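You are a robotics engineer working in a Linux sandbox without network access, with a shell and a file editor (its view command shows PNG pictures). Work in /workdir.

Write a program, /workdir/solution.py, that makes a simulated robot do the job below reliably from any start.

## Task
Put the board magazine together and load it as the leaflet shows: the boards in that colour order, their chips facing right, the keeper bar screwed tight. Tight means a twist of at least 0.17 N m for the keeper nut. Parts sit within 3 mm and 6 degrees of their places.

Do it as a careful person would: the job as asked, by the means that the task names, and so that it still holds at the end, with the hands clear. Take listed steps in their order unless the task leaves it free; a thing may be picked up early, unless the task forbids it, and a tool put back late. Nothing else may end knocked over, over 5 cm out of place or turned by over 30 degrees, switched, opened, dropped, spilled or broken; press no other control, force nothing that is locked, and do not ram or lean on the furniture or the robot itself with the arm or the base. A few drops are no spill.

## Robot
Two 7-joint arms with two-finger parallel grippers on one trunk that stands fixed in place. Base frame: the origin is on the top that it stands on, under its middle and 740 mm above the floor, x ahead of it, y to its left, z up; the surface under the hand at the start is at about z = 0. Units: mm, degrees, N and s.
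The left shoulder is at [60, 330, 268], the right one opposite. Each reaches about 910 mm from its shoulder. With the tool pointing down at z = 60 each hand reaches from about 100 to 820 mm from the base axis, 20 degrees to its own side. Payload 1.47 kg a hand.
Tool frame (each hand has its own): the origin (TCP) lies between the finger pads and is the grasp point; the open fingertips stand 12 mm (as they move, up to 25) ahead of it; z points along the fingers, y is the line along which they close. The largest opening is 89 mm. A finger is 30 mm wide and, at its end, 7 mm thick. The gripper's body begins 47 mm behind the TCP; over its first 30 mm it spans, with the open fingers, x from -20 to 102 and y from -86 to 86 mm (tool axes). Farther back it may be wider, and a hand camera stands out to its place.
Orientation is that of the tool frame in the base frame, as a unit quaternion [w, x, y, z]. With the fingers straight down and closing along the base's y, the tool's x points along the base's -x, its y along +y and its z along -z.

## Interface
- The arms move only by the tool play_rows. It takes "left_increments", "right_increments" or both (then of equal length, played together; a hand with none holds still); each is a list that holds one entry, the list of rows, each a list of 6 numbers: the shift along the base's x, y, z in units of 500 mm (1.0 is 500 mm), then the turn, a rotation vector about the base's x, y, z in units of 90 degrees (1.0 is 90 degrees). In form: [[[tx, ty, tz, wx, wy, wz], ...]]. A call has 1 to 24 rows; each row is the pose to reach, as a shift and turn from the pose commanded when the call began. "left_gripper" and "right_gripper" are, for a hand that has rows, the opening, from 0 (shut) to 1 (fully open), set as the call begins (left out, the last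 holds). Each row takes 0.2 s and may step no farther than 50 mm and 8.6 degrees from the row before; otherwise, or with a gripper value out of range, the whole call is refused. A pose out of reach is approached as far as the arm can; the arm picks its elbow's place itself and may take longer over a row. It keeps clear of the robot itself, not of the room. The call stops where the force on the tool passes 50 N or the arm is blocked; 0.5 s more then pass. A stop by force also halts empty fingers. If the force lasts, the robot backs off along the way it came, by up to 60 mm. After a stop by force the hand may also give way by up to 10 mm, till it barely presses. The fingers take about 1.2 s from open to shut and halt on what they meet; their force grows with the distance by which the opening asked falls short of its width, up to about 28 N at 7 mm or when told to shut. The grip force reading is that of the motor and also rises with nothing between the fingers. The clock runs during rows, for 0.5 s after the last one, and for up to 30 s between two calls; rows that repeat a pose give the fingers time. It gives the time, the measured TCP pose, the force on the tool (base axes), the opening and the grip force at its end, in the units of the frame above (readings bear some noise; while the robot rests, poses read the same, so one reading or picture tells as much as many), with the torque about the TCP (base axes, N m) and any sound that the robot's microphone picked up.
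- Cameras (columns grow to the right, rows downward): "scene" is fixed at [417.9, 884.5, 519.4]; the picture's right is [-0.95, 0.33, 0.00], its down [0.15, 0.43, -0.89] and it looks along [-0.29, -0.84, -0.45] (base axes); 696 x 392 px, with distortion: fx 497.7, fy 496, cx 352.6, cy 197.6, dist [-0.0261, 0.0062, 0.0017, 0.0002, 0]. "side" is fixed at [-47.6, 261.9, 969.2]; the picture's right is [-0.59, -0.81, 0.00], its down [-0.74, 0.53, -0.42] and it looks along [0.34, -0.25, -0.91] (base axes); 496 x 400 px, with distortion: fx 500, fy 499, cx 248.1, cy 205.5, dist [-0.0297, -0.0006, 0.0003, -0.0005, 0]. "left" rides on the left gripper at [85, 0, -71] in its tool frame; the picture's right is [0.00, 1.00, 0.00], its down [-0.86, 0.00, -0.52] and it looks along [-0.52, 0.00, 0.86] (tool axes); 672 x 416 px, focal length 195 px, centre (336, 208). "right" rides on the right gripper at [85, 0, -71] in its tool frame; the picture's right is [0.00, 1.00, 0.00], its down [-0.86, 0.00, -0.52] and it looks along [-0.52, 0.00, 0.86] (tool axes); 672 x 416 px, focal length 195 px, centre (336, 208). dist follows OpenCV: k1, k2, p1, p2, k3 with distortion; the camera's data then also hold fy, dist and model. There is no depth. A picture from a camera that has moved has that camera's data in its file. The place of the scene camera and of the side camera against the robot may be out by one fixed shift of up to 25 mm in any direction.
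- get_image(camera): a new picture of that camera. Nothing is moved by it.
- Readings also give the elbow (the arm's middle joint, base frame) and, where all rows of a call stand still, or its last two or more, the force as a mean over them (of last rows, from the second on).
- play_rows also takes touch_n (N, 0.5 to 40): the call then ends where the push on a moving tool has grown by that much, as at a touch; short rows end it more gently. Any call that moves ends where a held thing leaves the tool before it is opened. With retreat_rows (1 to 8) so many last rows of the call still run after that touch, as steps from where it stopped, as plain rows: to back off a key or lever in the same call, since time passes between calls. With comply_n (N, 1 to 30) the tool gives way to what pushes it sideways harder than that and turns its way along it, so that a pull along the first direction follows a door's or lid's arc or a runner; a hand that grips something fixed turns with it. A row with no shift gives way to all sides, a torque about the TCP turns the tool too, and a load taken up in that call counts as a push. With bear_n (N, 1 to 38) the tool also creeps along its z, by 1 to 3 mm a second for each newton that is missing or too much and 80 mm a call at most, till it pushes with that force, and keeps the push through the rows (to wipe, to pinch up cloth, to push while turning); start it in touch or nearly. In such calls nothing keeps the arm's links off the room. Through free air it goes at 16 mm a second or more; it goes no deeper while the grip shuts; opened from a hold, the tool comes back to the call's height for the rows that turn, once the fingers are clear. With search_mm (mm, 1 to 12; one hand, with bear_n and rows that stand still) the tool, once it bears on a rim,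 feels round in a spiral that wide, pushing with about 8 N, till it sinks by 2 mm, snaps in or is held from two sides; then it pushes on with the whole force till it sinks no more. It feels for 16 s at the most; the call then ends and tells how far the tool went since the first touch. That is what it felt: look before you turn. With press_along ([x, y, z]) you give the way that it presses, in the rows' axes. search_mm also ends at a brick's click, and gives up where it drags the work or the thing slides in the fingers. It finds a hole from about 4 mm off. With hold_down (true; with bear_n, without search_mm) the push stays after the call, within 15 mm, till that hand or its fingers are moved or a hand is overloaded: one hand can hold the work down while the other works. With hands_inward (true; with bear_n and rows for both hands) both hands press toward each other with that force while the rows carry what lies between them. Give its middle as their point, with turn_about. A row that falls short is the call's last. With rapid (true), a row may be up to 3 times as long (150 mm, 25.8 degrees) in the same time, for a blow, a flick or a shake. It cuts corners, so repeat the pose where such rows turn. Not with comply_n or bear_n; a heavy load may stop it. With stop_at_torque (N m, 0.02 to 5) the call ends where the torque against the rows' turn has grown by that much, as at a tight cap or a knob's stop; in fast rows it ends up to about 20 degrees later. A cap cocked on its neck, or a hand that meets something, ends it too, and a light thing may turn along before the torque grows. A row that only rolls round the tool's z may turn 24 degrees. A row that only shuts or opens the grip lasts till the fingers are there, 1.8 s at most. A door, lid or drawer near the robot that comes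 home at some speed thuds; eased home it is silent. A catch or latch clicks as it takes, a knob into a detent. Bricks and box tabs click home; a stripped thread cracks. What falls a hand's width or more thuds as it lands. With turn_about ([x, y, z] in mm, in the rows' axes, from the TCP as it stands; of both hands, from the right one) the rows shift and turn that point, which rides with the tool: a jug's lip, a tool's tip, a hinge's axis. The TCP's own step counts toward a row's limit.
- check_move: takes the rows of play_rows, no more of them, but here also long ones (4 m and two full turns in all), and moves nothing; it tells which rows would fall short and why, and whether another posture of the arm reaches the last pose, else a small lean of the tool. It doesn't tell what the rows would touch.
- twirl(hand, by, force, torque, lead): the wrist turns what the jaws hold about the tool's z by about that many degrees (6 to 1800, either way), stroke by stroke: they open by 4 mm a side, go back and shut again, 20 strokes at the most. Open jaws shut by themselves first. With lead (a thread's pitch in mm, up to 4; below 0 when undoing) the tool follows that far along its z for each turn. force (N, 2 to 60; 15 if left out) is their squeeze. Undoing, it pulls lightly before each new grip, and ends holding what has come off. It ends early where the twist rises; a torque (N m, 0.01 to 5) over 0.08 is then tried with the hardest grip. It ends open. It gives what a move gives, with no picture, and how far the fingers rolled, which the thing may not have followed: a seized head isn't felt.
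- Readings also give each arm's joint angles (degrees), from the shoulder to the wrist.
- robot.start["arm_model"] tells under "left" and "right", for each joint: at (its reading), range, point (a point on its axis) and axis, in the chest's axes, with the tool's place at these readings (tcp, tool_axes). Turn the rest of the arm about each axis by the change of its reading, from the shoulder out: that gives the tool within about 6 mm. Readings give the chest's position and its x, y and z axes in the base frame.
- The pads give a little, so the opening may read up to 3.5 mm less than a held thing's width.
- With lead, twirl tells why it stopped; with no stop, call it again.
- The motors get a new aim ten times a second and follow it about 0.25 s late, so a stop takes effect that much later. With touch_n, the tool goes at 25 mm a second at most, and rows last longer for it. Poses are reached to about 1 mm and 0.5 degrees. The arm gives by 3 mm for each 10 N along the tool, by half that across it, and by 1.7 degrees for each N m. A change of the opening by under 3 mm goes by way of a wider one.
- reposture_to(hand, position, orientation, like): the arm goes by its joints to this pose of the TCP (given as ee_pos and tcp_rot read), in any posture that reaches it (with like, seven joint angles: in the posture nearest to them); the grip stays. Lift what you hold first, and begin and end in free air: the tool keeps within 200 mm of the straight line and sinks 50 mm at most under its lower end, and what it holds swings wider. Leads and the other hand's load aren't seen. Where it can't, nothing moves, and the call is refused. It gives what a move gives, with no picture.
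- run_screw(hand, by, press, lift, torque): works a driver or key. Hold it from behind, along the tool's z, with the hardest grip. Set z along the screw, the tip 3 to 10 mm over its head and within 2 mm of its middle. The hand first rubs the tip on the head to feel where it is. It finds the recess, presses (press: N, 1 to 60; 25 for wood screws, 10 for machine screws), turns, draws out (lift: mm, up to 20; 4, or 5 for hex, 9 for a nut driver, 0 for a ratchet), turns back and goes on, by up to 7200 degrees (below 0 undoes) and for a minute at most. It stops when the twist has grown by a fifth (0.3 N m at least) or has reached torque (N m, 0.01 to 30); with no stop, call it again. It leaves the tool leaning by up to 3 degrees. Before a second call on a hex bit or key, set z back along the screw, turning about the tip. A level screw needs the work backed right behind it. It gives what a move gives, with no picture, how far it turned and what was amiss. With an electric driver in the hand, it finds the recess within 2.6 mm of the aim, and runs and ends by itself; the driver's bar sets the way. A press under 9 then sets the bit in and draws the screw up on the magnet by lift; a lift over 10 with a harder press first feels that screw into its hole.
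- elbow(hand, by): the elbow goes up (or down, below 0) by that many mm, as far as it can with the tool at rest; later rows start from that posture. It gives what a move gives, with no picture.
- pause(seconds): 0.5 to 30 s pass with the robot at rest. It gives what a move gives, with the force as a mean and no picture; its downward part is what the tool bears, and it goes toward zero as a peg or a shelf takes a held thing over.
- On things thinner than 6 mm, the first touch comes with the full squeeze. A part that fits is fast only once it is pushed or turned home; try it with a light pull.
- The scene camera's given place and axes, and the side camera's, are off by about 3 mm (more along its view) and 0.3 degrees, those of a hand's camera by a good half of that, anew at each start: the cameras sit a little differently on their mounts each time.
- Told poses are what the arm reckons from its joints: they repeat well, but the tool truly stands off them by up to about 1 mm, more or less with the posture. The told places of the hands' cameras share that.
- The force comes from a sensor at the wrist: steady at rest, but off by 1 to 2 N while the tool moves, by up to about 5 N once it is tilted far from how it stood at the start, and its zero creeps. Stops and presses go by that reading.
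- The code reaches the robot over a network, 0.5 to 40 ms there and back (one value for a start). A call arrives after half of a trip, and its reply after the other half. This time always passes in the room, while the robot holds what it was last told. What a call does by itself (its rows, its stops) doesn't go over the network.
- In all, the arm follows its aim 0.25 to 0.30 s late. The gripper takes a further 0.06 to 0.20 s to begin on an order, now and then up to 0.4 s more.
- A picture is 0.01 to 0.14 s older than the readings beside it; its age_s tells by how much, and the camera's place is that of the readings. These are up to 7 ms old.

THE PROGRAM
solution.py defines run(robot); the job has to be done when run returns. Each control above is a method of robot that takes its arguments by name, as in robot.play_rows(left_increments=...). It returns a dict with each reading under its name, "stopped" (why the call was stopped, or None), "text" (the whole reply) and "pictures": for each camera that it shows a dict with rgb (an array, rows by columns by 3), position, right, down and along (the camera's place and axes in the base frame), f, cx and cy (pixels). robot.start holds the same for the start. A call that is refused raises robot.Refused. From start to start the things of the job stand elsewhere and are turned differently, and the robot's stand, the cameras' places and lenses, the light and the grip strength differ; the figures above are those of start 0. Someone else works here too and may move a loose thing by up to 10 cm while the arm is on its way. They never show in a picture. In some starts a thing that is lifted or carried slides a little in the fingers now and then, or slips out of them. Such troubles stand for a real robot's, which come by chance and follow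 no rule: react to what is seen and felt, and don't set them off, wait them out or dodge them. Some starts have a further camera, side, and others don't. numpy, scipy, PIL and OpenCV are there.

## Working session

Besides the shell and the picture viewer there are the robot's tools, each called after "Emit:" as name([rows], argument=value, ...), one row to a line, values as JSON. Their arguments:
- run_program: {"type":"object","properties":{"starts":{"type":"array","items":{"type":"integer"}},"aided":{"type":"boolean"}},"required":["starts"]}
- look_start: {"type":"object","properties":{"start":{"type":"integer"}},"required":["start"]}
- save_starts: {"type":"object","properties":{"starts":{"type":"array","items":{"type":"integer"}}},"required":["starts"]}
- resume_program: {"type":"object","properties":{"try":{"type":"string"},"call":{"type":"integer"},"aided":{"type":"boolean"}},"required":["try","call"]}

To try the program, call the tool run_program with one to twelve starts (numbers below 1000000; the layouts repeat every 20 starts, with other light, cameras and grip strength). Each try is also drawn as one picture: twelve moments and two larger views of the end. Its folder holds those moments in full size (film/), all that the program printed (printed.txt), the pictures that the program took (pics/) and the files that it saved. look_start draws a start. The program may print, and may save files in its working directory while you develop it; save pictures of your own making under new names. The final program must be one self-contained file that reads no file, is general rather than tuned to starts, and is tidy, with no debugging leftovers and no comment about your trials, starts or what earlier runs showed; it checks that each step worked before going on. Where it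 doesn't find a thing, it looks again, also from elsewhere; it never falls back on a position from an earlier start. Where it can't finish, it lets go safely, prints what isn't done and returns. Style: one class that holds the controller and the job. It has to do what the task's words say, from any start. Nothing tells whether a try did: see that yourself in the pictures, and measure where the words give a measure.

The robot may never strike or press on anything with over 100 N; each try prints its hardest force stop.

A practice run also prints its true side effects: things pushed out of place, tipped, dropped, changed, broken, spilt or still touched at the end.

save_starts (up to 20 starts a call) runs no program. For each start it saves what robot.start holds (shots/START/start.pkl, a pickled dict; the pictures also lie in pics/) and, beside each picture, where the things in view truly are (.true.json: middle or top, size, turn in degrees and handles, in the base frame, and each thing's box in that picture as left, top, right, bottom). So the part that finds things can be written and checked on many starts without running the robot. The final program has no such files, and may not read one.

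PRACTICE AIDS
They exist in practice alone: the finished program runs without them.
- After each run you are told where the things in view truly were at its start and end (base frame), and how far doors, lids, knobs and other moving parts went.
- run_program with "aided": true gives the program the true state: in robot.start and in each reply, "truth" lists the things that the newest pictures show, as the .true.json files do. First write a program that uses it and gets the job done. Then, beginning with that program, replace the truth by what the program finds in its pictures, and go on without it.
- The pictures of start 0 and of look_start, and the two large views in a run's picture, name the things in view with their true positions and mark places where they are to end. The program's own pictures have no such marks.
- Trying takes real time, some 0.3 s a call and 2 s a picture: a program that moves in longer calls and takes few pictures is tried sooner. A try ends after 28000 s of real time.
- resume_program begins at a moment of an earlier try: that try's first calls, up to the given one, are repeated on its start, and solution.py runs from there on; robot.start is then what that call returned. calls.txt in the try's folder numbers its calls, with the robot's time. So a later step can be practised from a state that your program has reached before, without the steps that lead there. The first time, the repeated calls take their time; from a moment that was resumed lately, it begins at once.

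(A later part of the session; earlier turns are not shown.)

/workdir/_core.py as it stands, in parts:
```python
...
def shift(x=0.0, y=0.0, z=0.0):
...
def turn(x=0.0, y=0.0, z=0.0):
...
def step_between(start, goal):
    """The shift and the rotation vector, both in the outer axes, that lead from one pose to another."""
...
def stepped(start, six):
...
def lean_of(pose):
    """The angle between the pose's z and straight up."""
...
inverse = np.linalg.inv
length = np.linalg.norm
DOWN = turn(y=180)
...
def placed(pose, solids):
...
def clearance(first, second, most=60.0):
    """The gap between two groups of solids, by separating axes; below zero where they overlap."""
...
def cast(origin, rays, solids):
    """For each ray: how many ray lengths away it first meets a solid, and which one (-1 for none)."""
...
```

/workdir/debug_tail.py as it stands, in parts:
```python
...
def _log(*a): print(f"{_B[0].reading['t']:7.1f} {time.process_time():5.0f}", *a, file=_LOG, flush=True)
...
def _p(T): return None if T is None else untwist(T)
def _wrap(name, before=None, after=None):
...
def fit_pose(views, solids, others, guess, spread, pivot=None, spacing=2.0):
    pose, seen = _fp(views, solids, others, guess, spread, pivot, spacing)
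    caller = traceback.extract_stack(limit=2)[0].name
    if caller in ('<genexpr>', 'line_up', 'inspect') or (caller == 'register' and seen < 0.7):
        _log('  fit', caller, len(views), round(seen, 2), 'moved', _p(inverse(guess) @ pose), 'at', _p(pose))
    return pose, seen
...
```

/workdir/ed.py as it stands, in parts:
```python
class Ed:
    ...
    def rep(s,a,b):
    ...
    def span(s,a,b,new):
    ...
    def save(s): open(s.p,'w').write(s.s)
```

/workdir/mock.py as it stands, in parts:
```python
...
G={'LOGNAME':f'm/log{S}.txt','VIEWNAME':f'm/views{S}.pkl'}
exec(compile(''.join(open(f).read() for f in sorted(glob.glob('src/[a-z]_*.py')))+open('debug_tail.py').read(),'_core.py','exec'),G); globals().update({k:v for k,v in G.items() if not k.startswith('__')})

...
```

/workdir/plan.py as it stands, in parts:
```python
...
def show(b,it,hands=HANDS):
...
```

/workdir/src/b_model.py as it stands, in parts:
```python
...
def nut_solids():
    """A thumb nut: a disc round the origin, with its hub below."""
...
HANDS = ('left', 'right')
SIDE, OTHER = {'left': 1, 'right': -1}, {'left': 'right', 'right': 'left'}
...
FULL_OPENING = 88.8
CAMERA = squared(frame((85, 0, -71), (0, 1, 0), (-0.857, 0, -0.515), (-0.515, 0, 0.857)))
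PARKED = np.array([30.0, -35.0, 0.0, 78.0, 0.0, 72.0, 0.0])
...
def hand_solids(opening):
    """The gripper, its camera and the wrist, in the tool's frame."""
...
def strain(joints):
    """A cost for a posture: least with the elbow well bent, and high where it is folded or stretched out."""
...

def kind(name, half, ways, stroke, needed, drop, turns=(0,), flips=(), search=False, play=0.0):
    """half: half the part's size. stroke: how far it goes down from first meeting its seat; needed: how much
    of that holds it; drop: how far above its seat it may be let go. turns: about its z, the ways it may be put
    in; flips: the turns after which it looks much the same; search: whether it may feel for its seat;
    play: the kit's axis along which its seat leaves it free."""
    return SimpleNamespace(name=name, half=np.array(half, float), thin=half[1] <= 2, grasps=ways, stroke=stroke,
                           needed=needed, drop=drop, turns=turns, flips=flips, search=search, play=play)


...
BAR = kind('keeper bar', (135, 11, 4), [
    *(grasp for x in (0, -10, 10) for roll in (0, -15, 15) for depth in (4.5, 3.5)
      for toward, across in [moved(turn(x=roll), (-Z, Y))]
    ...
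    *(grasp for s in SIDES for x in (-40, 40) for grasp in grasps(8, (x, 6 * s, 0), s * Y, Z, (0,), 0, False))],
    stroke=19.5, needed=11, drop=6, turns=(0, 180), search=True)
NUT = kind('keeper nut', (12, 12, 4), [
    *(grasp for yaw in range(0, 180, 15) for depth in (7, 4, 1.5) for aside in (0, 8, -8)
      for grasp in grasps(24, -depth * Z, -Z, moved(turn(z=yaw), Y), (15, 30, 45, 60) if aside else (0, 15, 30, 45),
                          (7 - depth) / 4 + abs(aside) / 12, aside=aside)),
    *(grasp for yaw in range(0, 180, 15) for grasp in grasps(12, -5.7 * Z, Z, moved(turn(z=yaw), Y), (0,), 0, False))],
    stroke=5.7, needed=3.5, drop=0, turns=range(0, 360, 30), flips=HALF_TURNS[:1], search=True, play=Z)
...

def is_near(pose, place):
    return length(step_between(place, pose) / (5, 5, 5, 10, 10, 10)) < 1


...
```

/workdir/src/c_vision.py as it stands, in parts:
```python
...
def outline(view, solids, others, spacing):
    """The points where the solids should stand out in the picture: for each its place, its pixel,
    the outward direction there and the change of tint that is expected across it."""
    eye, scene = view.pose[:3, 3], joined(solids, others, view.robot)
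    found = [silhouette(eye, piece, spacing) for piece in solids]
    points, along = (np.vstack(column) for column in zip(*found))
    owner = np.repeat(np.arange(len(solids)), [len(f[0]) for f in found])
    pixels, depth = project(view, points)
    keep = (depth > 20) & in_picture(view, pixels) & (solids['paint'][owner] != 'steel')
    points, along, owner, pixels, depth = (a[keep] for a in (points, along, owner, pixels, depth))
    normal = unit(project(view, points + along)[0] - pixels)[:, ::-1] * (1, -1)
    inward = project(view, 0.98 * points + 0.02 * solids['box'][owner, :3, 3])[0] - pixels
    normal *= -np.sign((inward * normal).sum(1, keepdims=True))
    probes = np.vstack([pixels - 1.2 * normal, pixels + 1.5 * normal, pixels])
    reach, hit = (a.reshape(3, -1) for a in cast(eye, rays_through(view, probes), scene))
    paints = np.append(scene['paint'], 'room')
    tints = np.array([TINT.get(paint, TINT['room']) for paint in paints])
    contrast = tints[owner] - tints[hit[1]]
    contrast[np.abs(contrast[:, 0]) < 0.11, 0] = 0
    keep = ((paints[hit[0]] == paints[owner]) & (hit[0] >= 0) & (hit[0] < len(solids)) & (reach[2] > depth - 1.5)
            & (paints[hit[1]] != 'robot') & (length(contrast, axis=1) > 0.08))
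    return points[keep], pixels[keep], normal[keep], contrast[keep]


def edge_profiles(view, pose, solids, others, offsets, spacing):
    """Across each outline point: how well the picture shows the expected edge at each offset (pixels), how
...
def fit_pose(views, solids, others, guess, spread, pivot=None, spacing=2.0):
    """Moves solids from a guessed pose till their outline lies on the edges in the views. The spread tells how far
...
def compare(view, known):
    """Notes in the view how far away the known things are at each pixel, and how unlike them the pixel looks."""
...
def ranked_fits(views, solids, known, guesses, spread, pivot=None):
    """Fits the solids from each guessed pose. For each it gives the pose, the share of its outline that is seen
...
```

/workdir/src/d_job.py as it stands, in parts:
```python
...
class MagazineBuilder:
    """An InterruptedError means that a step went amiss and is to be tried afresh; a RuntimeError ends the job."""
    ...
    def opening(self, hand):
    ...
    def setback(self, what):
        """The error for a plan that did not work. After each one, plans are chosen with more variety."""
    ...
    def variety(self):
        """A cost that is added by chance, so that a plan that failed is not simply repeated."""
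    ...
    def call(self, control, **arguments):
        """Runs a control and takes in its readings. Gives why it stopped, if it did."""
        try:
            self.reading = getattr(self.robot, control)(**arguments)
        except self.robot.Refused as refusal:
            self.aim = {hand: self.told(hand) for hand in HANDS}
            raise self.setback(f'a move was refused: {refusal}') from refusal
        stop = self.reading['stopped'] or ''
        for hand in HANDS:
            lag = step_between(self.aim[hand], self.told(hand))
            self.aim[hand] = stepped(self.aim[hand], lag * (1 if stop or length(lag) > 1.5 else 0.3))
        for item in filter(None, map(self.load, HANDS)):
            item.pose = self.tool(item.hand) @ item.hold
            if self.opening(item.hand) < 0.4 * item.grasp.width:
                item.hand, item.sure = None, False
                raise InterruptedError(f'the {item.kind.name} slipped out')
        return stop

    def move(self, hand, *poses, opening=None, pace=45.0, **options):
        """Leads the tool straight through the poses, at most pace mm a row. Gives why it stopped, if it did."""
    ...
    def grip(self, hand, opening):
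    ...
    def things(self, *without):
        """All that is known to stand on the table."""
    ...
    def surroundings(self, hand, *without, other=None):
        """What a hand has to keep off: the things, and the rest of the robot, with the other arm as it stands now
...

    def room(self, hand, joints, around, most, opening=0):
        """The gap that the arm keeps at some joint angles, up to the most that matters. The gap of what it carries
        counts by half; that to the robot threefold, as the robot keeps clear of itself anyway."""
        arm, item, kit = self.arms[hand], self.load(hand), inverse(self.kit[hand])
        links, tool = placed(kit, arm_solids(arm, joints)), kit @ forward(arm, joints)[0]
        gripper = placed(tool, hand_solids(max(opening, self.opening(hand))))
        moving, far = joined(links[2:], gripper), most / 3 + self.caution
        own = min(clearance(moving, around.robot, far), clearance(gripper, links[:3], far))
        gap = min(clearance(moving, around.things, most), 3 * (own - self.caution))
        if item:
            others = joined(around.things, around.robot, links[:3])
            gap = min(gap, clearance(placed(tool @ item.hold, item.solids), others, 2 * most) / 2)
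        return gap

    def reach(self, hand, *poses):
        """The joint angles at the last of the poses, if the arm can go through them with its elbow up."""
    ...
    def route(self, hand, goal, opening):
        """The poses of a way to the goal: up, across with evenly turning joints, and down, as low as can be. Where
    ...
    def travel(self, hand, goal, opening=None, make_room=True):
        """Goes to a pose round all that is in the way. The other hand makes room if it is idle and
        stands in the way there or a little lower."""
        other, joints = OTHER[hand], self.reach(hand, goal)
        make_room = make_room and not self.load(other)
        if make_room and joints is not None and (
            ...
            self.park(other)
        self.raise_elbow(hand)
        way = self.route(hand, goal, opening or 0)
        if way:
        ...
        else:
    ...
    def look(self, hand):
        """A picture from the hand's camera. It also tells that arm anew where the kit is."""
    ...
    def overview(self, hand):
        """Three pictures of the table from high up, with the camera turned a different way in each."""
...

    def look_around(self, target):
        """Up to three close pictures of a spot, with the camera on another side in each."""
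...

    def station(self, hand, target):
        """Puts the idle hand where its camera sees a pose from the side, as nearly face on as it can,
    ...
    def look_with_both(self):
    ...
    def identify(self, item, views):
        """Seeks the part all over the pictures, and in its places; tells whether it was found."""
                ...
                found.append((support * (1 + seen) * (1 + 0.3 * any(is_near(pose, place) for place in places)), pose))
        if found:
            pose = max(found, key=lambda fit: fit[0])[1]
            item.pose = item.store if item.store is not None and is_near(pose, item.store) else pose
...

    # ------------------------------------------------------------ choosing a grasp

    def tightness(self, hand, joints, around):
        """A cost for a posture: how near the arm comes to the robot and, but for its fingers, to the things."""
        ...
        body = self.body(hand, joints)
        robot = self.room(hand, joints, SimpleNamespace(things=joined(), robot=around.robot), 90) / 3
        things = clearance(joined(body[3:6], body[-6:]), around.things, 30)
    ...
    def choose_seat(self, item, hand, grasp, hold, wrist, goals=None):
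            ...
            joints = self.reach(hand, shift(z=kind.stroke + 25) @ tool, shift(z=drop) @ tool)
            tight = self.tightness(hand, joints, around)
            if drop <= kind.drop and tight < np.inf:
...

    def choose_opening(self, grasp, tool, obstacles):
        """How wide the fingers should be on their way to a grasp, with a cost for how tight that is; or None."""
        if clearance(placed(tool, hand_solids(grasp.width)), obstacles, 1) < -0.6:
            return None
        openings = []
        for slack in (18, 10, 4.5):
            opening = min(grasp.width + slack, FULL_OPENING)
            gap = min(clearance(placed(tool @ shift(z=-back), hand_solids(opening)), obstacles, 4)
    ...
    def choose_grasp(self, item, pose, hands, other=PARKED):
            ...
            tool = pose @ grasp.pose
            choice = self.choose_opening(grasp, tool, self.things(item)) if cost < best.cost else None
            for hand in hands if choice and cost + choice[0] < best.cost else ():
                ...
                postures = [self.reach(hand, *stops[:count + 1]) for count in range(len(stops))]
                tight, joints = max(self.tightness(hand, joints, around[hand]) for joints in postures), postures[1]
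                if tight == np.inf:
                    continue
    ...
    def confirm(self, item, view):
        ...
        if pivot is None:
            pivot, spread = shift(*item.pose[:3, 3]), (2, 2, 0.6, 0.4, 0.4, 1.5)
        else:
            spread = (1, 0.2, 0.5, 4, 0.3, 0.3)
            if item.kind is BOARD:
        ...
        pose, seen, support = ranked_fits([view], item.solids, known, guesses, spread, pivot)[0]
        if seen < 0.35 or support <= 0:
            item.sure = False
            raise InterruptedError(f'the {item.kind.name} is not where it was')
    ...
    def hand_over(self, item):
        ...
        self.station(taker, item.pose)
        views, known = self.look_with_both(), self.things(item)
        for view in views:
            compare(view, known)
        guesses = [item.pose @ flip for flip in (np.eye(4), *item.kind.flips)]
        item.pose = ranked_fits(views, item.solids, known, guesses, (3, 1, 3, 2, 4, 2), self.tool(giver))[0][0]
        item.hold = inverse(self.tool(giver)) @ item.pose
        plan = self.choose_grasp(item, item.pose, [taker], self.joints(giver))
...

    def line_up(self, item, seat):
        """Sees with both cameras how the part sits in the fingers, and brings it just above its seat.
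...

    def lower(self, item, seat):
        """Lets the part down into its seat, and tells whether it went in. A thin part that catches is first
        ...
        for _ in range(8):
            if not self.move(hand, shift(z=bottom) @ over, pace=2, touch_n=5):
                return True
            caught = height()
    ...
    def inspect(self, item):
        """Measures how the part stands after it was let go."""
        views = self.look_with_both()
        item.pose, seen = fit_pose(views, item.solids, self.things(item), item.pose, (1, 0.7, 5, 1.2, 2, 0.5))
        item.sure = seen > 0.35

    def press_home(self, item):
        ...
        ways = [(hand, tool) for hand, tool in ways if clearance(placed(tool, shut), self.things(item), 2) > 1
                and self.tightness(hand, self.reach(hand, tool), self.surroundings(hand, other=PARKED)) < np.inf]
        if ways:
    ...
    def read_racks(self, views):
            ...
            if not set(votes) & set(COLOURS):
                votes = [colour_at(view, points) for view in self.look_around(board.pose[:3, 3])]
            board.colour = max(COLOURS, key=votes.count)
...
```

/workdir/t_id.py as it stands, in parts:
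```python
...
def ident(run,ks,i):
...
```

```bash
cd /workdir && python3 - <<'E'
from ed import Ed
e=Ed('src/b_model.py')
e.rep("flips=(), search=False, play=0.0):","flips=(), search=False, play=0.0, slack=18):")
e.rep('''play: the kit's axis along which its seat leaves it free."""''','''play: the kit's axis along which its seat leaves it free; slack: how much wider the fingers may open for it."""''')
e.rep("search=search, play=play)","search=search, play=play, slack=slack)")
e.rep("for roll in (0, -15, 15) for depth","for roll in (0, -11, 11, -20, 20) for depth")
e.rep("turns=(0, 180), search=True)","turns=(0, 180), search=True, slack=4.5)")
e.rep("def is_near(pose",'''def rests_of_nut(point, known):
    """The ways in which a nut can lie under a point: on its hub, on its back, tipped over or on its rim."""
    poses = []
    for yaw, lean in ((0, 0), (0, 180), *product(range(0, 360, 45), (45, 90))):
        pose = shift(*point + 15 * Z) @ turn(z=yaw) @ turn(x=lean)
        for _ in range(4):
            pose = shift(z=-max(clearance(placed(pose, nut_solids()), known), 0)) @ pose
        poses.append(pose)
    return poses


def is_near(pose''')
e.save()

e=Ed('src/c_vision.py')
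e.rep("contrast[np.abs(contrast[:, 0]) < 0.11, 0] = 0","contrast[(np.abs(contrast[:, 0]) < 0.11) | (hit[1] < 0) | (paints[hit[1]] == 'robot'), 0] = 0")
e.rep("& (paints[hit[1]] != 'robot') & (length(contrast, axis=1) > 0.08))","& (length(contrast, axis=1) > np.where(paints[hit[1]] == 'robot', 0.3, 0.08)))")
e.s+='''

def edge_score(views, solids, known):
    """How many more of the solids' outline points are seen in the views than are missed."""
    matches = (edge_profiles(view, np.eye(4), solids, known, np.arange(-1, 1.1, 0.5), 2.0)[0] for view in views)
    return sum(np.clip(match.max(1) / 0.2 - 1, -1, 1).sum() for match in matches)


def best_by_edges(views, solids, known, guesses, spread, pivot):
    """Fits the solids from guesses that fill much the same space. Gives the pose whose details show best,
    and the share of its outline that is seen."""
    fits = [fit_pose(views, solids, known, guess, spread, pivot) for guess in guesses]
    return max(fits, key=lambda fit: edge_score(views, placed(fit[0], solids), known))
'''
e.save()

e=Ed('src/d_job.py')
e.rep("""                item.hand, item.sure = None, False
                raise""","""                hand, item.hand, item.sure = item.hand, None, False
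                self.grip(hand, 12)
                raise""")
e.rep("def room(self, hand, joints, around, most, opening=0):","def room(self, hand, joints, around, most, opening=None):")
e.rep("hand_solids(max(opening, self.opening(hand))))","hand_solids(opening or self.opening(hand)))")
e.rep("way = self.route(hand, goal, opening or 0)","way = self.route(hand, goal, max(opening or 0, self.opening(hand)))")
e.span("    def look_around(","    def station(",'''    def look_around(self, target, distance):
        """Up to three pictures of a spot with the TCP about that far off, and the camera on another side in each."""
        views, around = [], {hand: self.surroundings(hand, other=PARKED) for hand in HANDS}
        last = None
        for yaw in (180, 60, -60):
            choices = []
            for hand, (x, y), spin, back in product(
                    HANDS, ((0, 0), (25, 0), (-25, 0), (0, 25), (0, -25)), (0, 30), (0, 50, 110, 190)):
                pose = shift(*target) @ turn(x=x, y=y) @ turn(z=yaw + spin) @ DOWN @ shift(z=-distance - back)
                eye = (pose @ CAMERA)[:3, 3]
                hidden = (1 - cast(eye, (target - eye)[None], around[hand].things)[0][0]) * length(target - eye) > 35
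                choices.append((abs(x + y) / 25 + back / 40 + 4 * hidden + (hand != last) + self.variety(), hand, pose))
            best = SimpleNamespace(cost=np.inf)
            for cost, hand, pose in sorted(choices, key=lambda choice: choice[0]):
                joints = self.reach(hand, pose) if cost < best.cost else None
                if joints is not None and cost + 2 * strain(joints) < best.cost and self.room(
                        hand, joints, around[hand], 31, FULL_OPENING) > 30:
                    best = SimpleNamespace(cost=cost + 2 * strain(joints), hand=hand, pose=pose)
            if best.cost < np.inf:
                last = best.hand
                self.travel(last, best.pose, FULL_OPENING)
                views.append(self.look(last))
        return views

''')
e.span("        if found:\n","    # ------------------------------------------------------------ choosing",'''        if not found:
            return False
        score, pose = max(found, key=lambda fit: fit[0])
        pivot = shift(*pose[:3, 3])
        if item.store is not None and is_near(pose, item.store):
            pose = item.store
        elif kind is NUT:
            rest, seen, support = ranked_fits(views, item.solids, known, rests_of_nut(pose[:3, 3], known),
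                                              (2, 2, 0.3, 0.5, 0.5, 15), pivot)[0]
            pose = rest if support * (1 + seen) > 0.9 * score else pose
        elif not any(is_near(pose, place) for place in places):
            flipped = [pose @ flip for flip in (np.eye(4), *kind.flips)]
            pose = best_by_edges(views, item.solids, known, flipped, (1.5, 1.5, 1.5, 2, 2, 2), pivot)[0]
        item.pose = pose
        return True

    def locate(self, item):
        """Looks where the part was last seen, from afar if it was in the air then, and closely at what is found.
        Where it is not there, looks over the whole table."""
        wide_looks = 0
        for _ in range(8):
            if item.pose is None:
                wide_looks += 1
                if wide_looks > 2:
                    break
                self.identify(item, [view for hand in HANDS for view in self.overview(hand)])
                continue
            close, spot = clearance(placed(item.pose, item.solids), self.things(item)) < 5, item.pose[:3, 3]
            views = self.look_around(*(spot, 50 + 0.8 * item.kind.half[0]) if close else (spot * (1, 1, 0), 230))
            item.pose = None
            if self.identify(item, views) and (
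                    item.pose is item.store or close and length(item.pose[:3, 3] - spot) < 50):
                item.sure = True
                return
        raise RuntimeError(f'the {item.kind.name} is nowhere to be seen')

''')
e.rep("def tightness(self, hand, joints, around):","def tightness(self, hand, joints, around, opening):")
e.rep("robot=around.robot), 90) / 3","robot=around.robot), 90, opening) / 3")
e.rep("tight = self.tightness(hand, joints, around)","tight = self.tightness(hand, joints, around, grasp.width + 6)")
e.rep("""                tight, joints = max(self.tightness(hand, joints, around[hand]) for joints in postures), postures[1]
""","""                tight = max(self.tightness(hand, joints, around[hand], choice[1]) for joints in postures)
                joints = postures[1]
""")
e.rep("self.surroundings(hand, other=PARKED)) < np.inf]","self.surroundings(hand, other=PARKED), 1) < np.inf]")
e.rep("def choose_opening(self, grasp, tool, obstacles):","def choose_opening(self, item, grasp, tool):")
e.rep("""        if clearance(placed(tool, hand_solids(grasp.width)), obstacles, 1) < -0.6:
            return None
        openings = []
        for slack in (18, 10, 4.5):
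""","""        obstacles, openings = self.things(item), []
        if clearance(placed(tool, hand_solids(grasp.width)), obstacles, 1) < -0.6:
            return None
        for slack in {min(slack, item.kind.slack) for slack in (18, 10, 4.5)}:
""")
e.rep("self.choose_opening(grasp, tool, self.things(item))","self.choose_opening(item, grasp, tool)")
e.rep("(2, 2, 0.6, 0.4, 0.4, 1.5)","(2, 2, 1.5 if item.hand else 0.2, 0.4, 0.4, 1.5)")
e.rep("spread = (1, 0.2, 0.5, 4, 0.3, 0.3)","spread = (1, 0.2, 0.3, 4, 0.3, 0.3)")
e.rep("""        if seen < 0.35 or support <= 0:
            item.sure = False""","""        if seen < 0.35 or support <= 0 and not item.hand:
            item.sure = item.hand is not None""")
e.span("        views, known = self.look_with_both(), self.things(item)\n        for view in views:\n            compare(view, known)\n        guesses = [item.pose @ flip","        item.hold = inverse(self.tool(giver))",'''        views = self.look_with_both()
        guesses = [item.pose @ flip for flip in (np.eye(4), *item.kind.flips)]
        item.pose = best_by_edges(views, item.solids, self.things(item), guesses, (3, 1, 3, 2, 4, 2), self.tool(giver))[0]
''')
e.span("    def line_up(","    def lower(",'''    def check_hold(self, item):
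        """Sees with both cameras how the part sits in the fingers. The pads leave it free only to slide and turn
        between them; a nut may have turned far."""
        views, tool, known = self.look_with_both(), self.tool(item.hand), self.things(item)
        tilt, pads = 0.12 if item.kind.thin else 1, tool @ shift(z=15)
        near, far = (fit_pose(views, item.solids, known, item.pose, (free, 0.7, free, tilt, free, tilt), pads)
                     for free in (1.5, 6))
        pose, seen = far if far[1] > near[1] + 0.08 else near
        if item.kind is NUT:
            guesses = [stepped(pose, np.r_[0, 0, 0, angle * tool[:3, 1]]) for angle in range(0, 360, 20)]
            pose, seen = best_by_edges(views, item.solids, known, guesses, (2, 0.7, 2, 2, 6, 2), pads)
        if seen < 0.35:
            raise self.setback(f'the {item.kind.name} cannot be made out in the fingers')
        turned = lean_of(inverse(item.pose) @ pose)
        item.pose, item.hold = pose, inverse(tool) @ pose
        if turned > 12:
            raise InterruptedError(f'the {item.kind.name} has turned in the fingers')

    def line_up(self, item, seat):
        """Brings the held part just above its seat, by what the cameras show."""
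        for gap in (10, 6, 6):
            self.check_hold(item)
            error = step_between(seat.goal, item.pose)
            self.move(item.hand, shift(z=item.kind.stroke + gap) @ seat.goal @ inverse(item.hold), pace=12)
            if gap < 10 and length(error[:2]) < 1.2 and length(error[3:]) < (4 if item.kind is NUT else 1):
                return

''')
e.rep("""            if not self.move(hand, shift(z=bottom) @ over, pace=2, touch_n=5):
                return True""","""            if length((over @ item.hold - seat.goal)[:2, 3]) > 4.5:
                return False
            if not self.move(hand, shift(z=bottom) @ over, pace=2, touch_n=5):
                return True""")
e.rep("self.look_around(board.pose[:3, 3])]","self.look_around(board.pose[:3, 3], 130)]")
e.save()
e=Ed('debug_tail.py')
e.rep("caller in ('<genexpr>', 'line_up', 'inspect')","(caller == 'inspect' or traceback.extract_stack(limit=3)[0].name == 'check_hold' and caller == '<genexpr>')")
e.s+='''_be = best_by_edges
def best_by_edges(views, solids, known, guesses, spread, pivot):
    F = [fit_pose(views, solids, known, g, spread, pivot) for g in guesses]; S = [edge_score(views, placed(f[0], solids), known) for f in F]
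    k = int(np.argmax(S)); _log('  edges', len(views), k, np.round(S).astype(int), _p(F[k][0]), 'lean', round(lean_of(F[k][0])), round(F[k][1], 2)); return F[k]
_mvi = MagazineBuilder.move
def _move(self, hand, *poses, **k):
    try: return _mvi(self, hand, *poses, **k)
    except InterruptedError as e:
        if 'did not get' in str(e): _log('!! move', e, 'goal', _p(poses[-1]), 'at', _p(self.tool(hand)), self.joints(hand).round(), self.joints(OTHER[hand]).round(), self.reading['text'][:200].replace('\\n', ' ')); e.logged = 1
        raise
MagazineBuilder.move = _move
for _n in ('put_in', 'travel'): _wrap(_n)
'''
e.save()
E
cat > t_nut.py <<'E'
from t_id import *
cases={60:[(112,14),(116,14),(131,13)],62:[(104,13),(117,14),(121,14),(125,14)],64:[(98,13),(106,13),(110,13),(123,14)],66:[(116,14),(129,13),(133,13),(145,13)],69:[(104,13),(117,14)],72:[(100,14),(113,13)],74:[(115,14),(130,13)],75:[(100,13),(113,14)]}
for s,cs in cases.items():
    for k,i in cs: ident(f'016_start{s}',range(k,k+3),i)
E
python3 t_nut.py | sed -E 's/array//; s/ +/ /g'
```

```text
016_start60 range(112, 115) True (([-178.73, 330.58, 9.95, 0.01, 0. , 1.23]), 0) 3.7
016_start60 range(116, 119) True (([-148.01, 335.7 , 9.87, 0.02, 0.02, -4.29]), 0) 3.7
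016_start60 range(131, 134) True (([-134.9 , -124.15, 9.98, -0.01, 0.02, 1.66]), 0) 3.7
016_start62 range(104, 107) True (([230.83, 328.48, 11.32, 42.55, -17.32, -41.88]), 45) 3.6
016_start62 range(117, 120) True (([ 163.07, -338.07, 12.57, -179.99, -0.07, 0.05]), 180) 3.7
016_start62 range(121, 124) True (([ 162.62, -338.39, 17.8 , 0.05, 0.03, 2.22]), 0) 3.8
016_start62 range(125, 128) True (([ 158.9 , -337.43, 17.76, 0.05, -0.03, -1.28]), 0) 3.7
016_start64 range(98, 101) True (([ -69.88, 370.42, 12.08, 3.17, -66.79, -161.79]), 45) 3.7
016_start64 range(106, 109) True (([ 59.66, 471.34, 10.22, -0.02, 0.02, -0.86]), 0) 3.7
016_start64 range(110, 113) True (([ 56.07, 463.96, 10.07, 0.05, -0.01, 0.65]), 0) 3.8
016_start64 range(123, 126) True (([-165.42, -338.24, 9.8 , -0.04, -0.02, -0.77]), 0) 4.0
016_start66 range(116, 119) True (([251.01, 255.07, 13.05, -18.63, 1.54, -78.95]), 17) 3.9
016_start66 range(129, 132) True (([-110.41, -332.17, 9.9 , 0.04, 0.01, -0.2 ]), 0) 3.8
016_start66 range(133, 136) True (([ 5.41, -163.3 , 21.59, 0.3 , 68.66, 165.89]), 45) 3.8
016_start66 range(145, 148) True (([ 1.91, -110.2 , 136.61, -30.12, -7.52, 23.09]), 31) 3.9
016_start69 range(104, 107) True (([-113.3 , 79.35, 9.66, -0.05, -0.02, -0.44]), 0) 3.5
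016_start69 range(117, 120) True (([ -58.05, -354.42, 17.84, 0.03, -0.01, -1.65]), 0) 3.7
016_start72 range(100, 103) True (([-53.71, 394.85, 10.41, 0.01, -0.02, -0.99]), 0) 3.6
016_start72 range(113, 116) True (([ -16.03, -348.46, 17.82, 0.06, 0.02, -0.96]), 0) 3.8
016_start74 range(115, 118) True (([ 8.67, 343.52, 17.89, -0. , 0.02, 0.69]), 0) 3.7
016_start74 range(130, 133) True (([ -80.09, -363.89, 11.74, 0.13, -0. , -1.62]), 0) 3.6
016_start75 range(100, 103) True (([174.18, 161.46, 18.5 , 0.02, 0.07, -6.86]), 0) 3.5
016_start75 range(113, 116) True (([ 86.59, -370.43, 11.65, 44.89, 0.1 , 0.21]), 45) 3.6
```

```bash
cd /workdir && ls && wc -l src/* && cat build.sh
```

```text
_core.py
base.py
build.sh
cal0.pkl
cam.py
dbg1.py
dbg2.py
debug_tail.py
dev.py
ed.py
edgefit.py
job.py
kin.py
lg.sh
log.txt
m
m2.py
meas.py
mis.sh
mock.py
mockall.sh
mont.py
pics
plan.py
rect.py
runs
shots
show.py
solution.py
src
src_015
start0
t1.py
t10.py
t11.py
t2.py
t3.py
t4.py
t5.py
t6.py
t7.py
t8.py
t9.py
t_bar.py
t_i2.py
t_id.py
t_id2.py
t_insp.py
t_nut.py
t_odd.py
t_tab.py
t_v.py
tints.pkl
truth.py
v
v1.py
  186 src/a_geom.py
  305 src/b_model.py
  341 src/c_vision.py
  817 src/d_job.py
 1649 total
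#!/bin/bash
cd /workdir
if [ "$1" = final ]; then cat src/[a-z]_*.py > solution.py; else cat src/[a-z]_*.py $2 debug_tail.py > solution.py; fi
python3 -c "import ast;ast.parse(open('solution.py').read())"; wc -l solution.py
```

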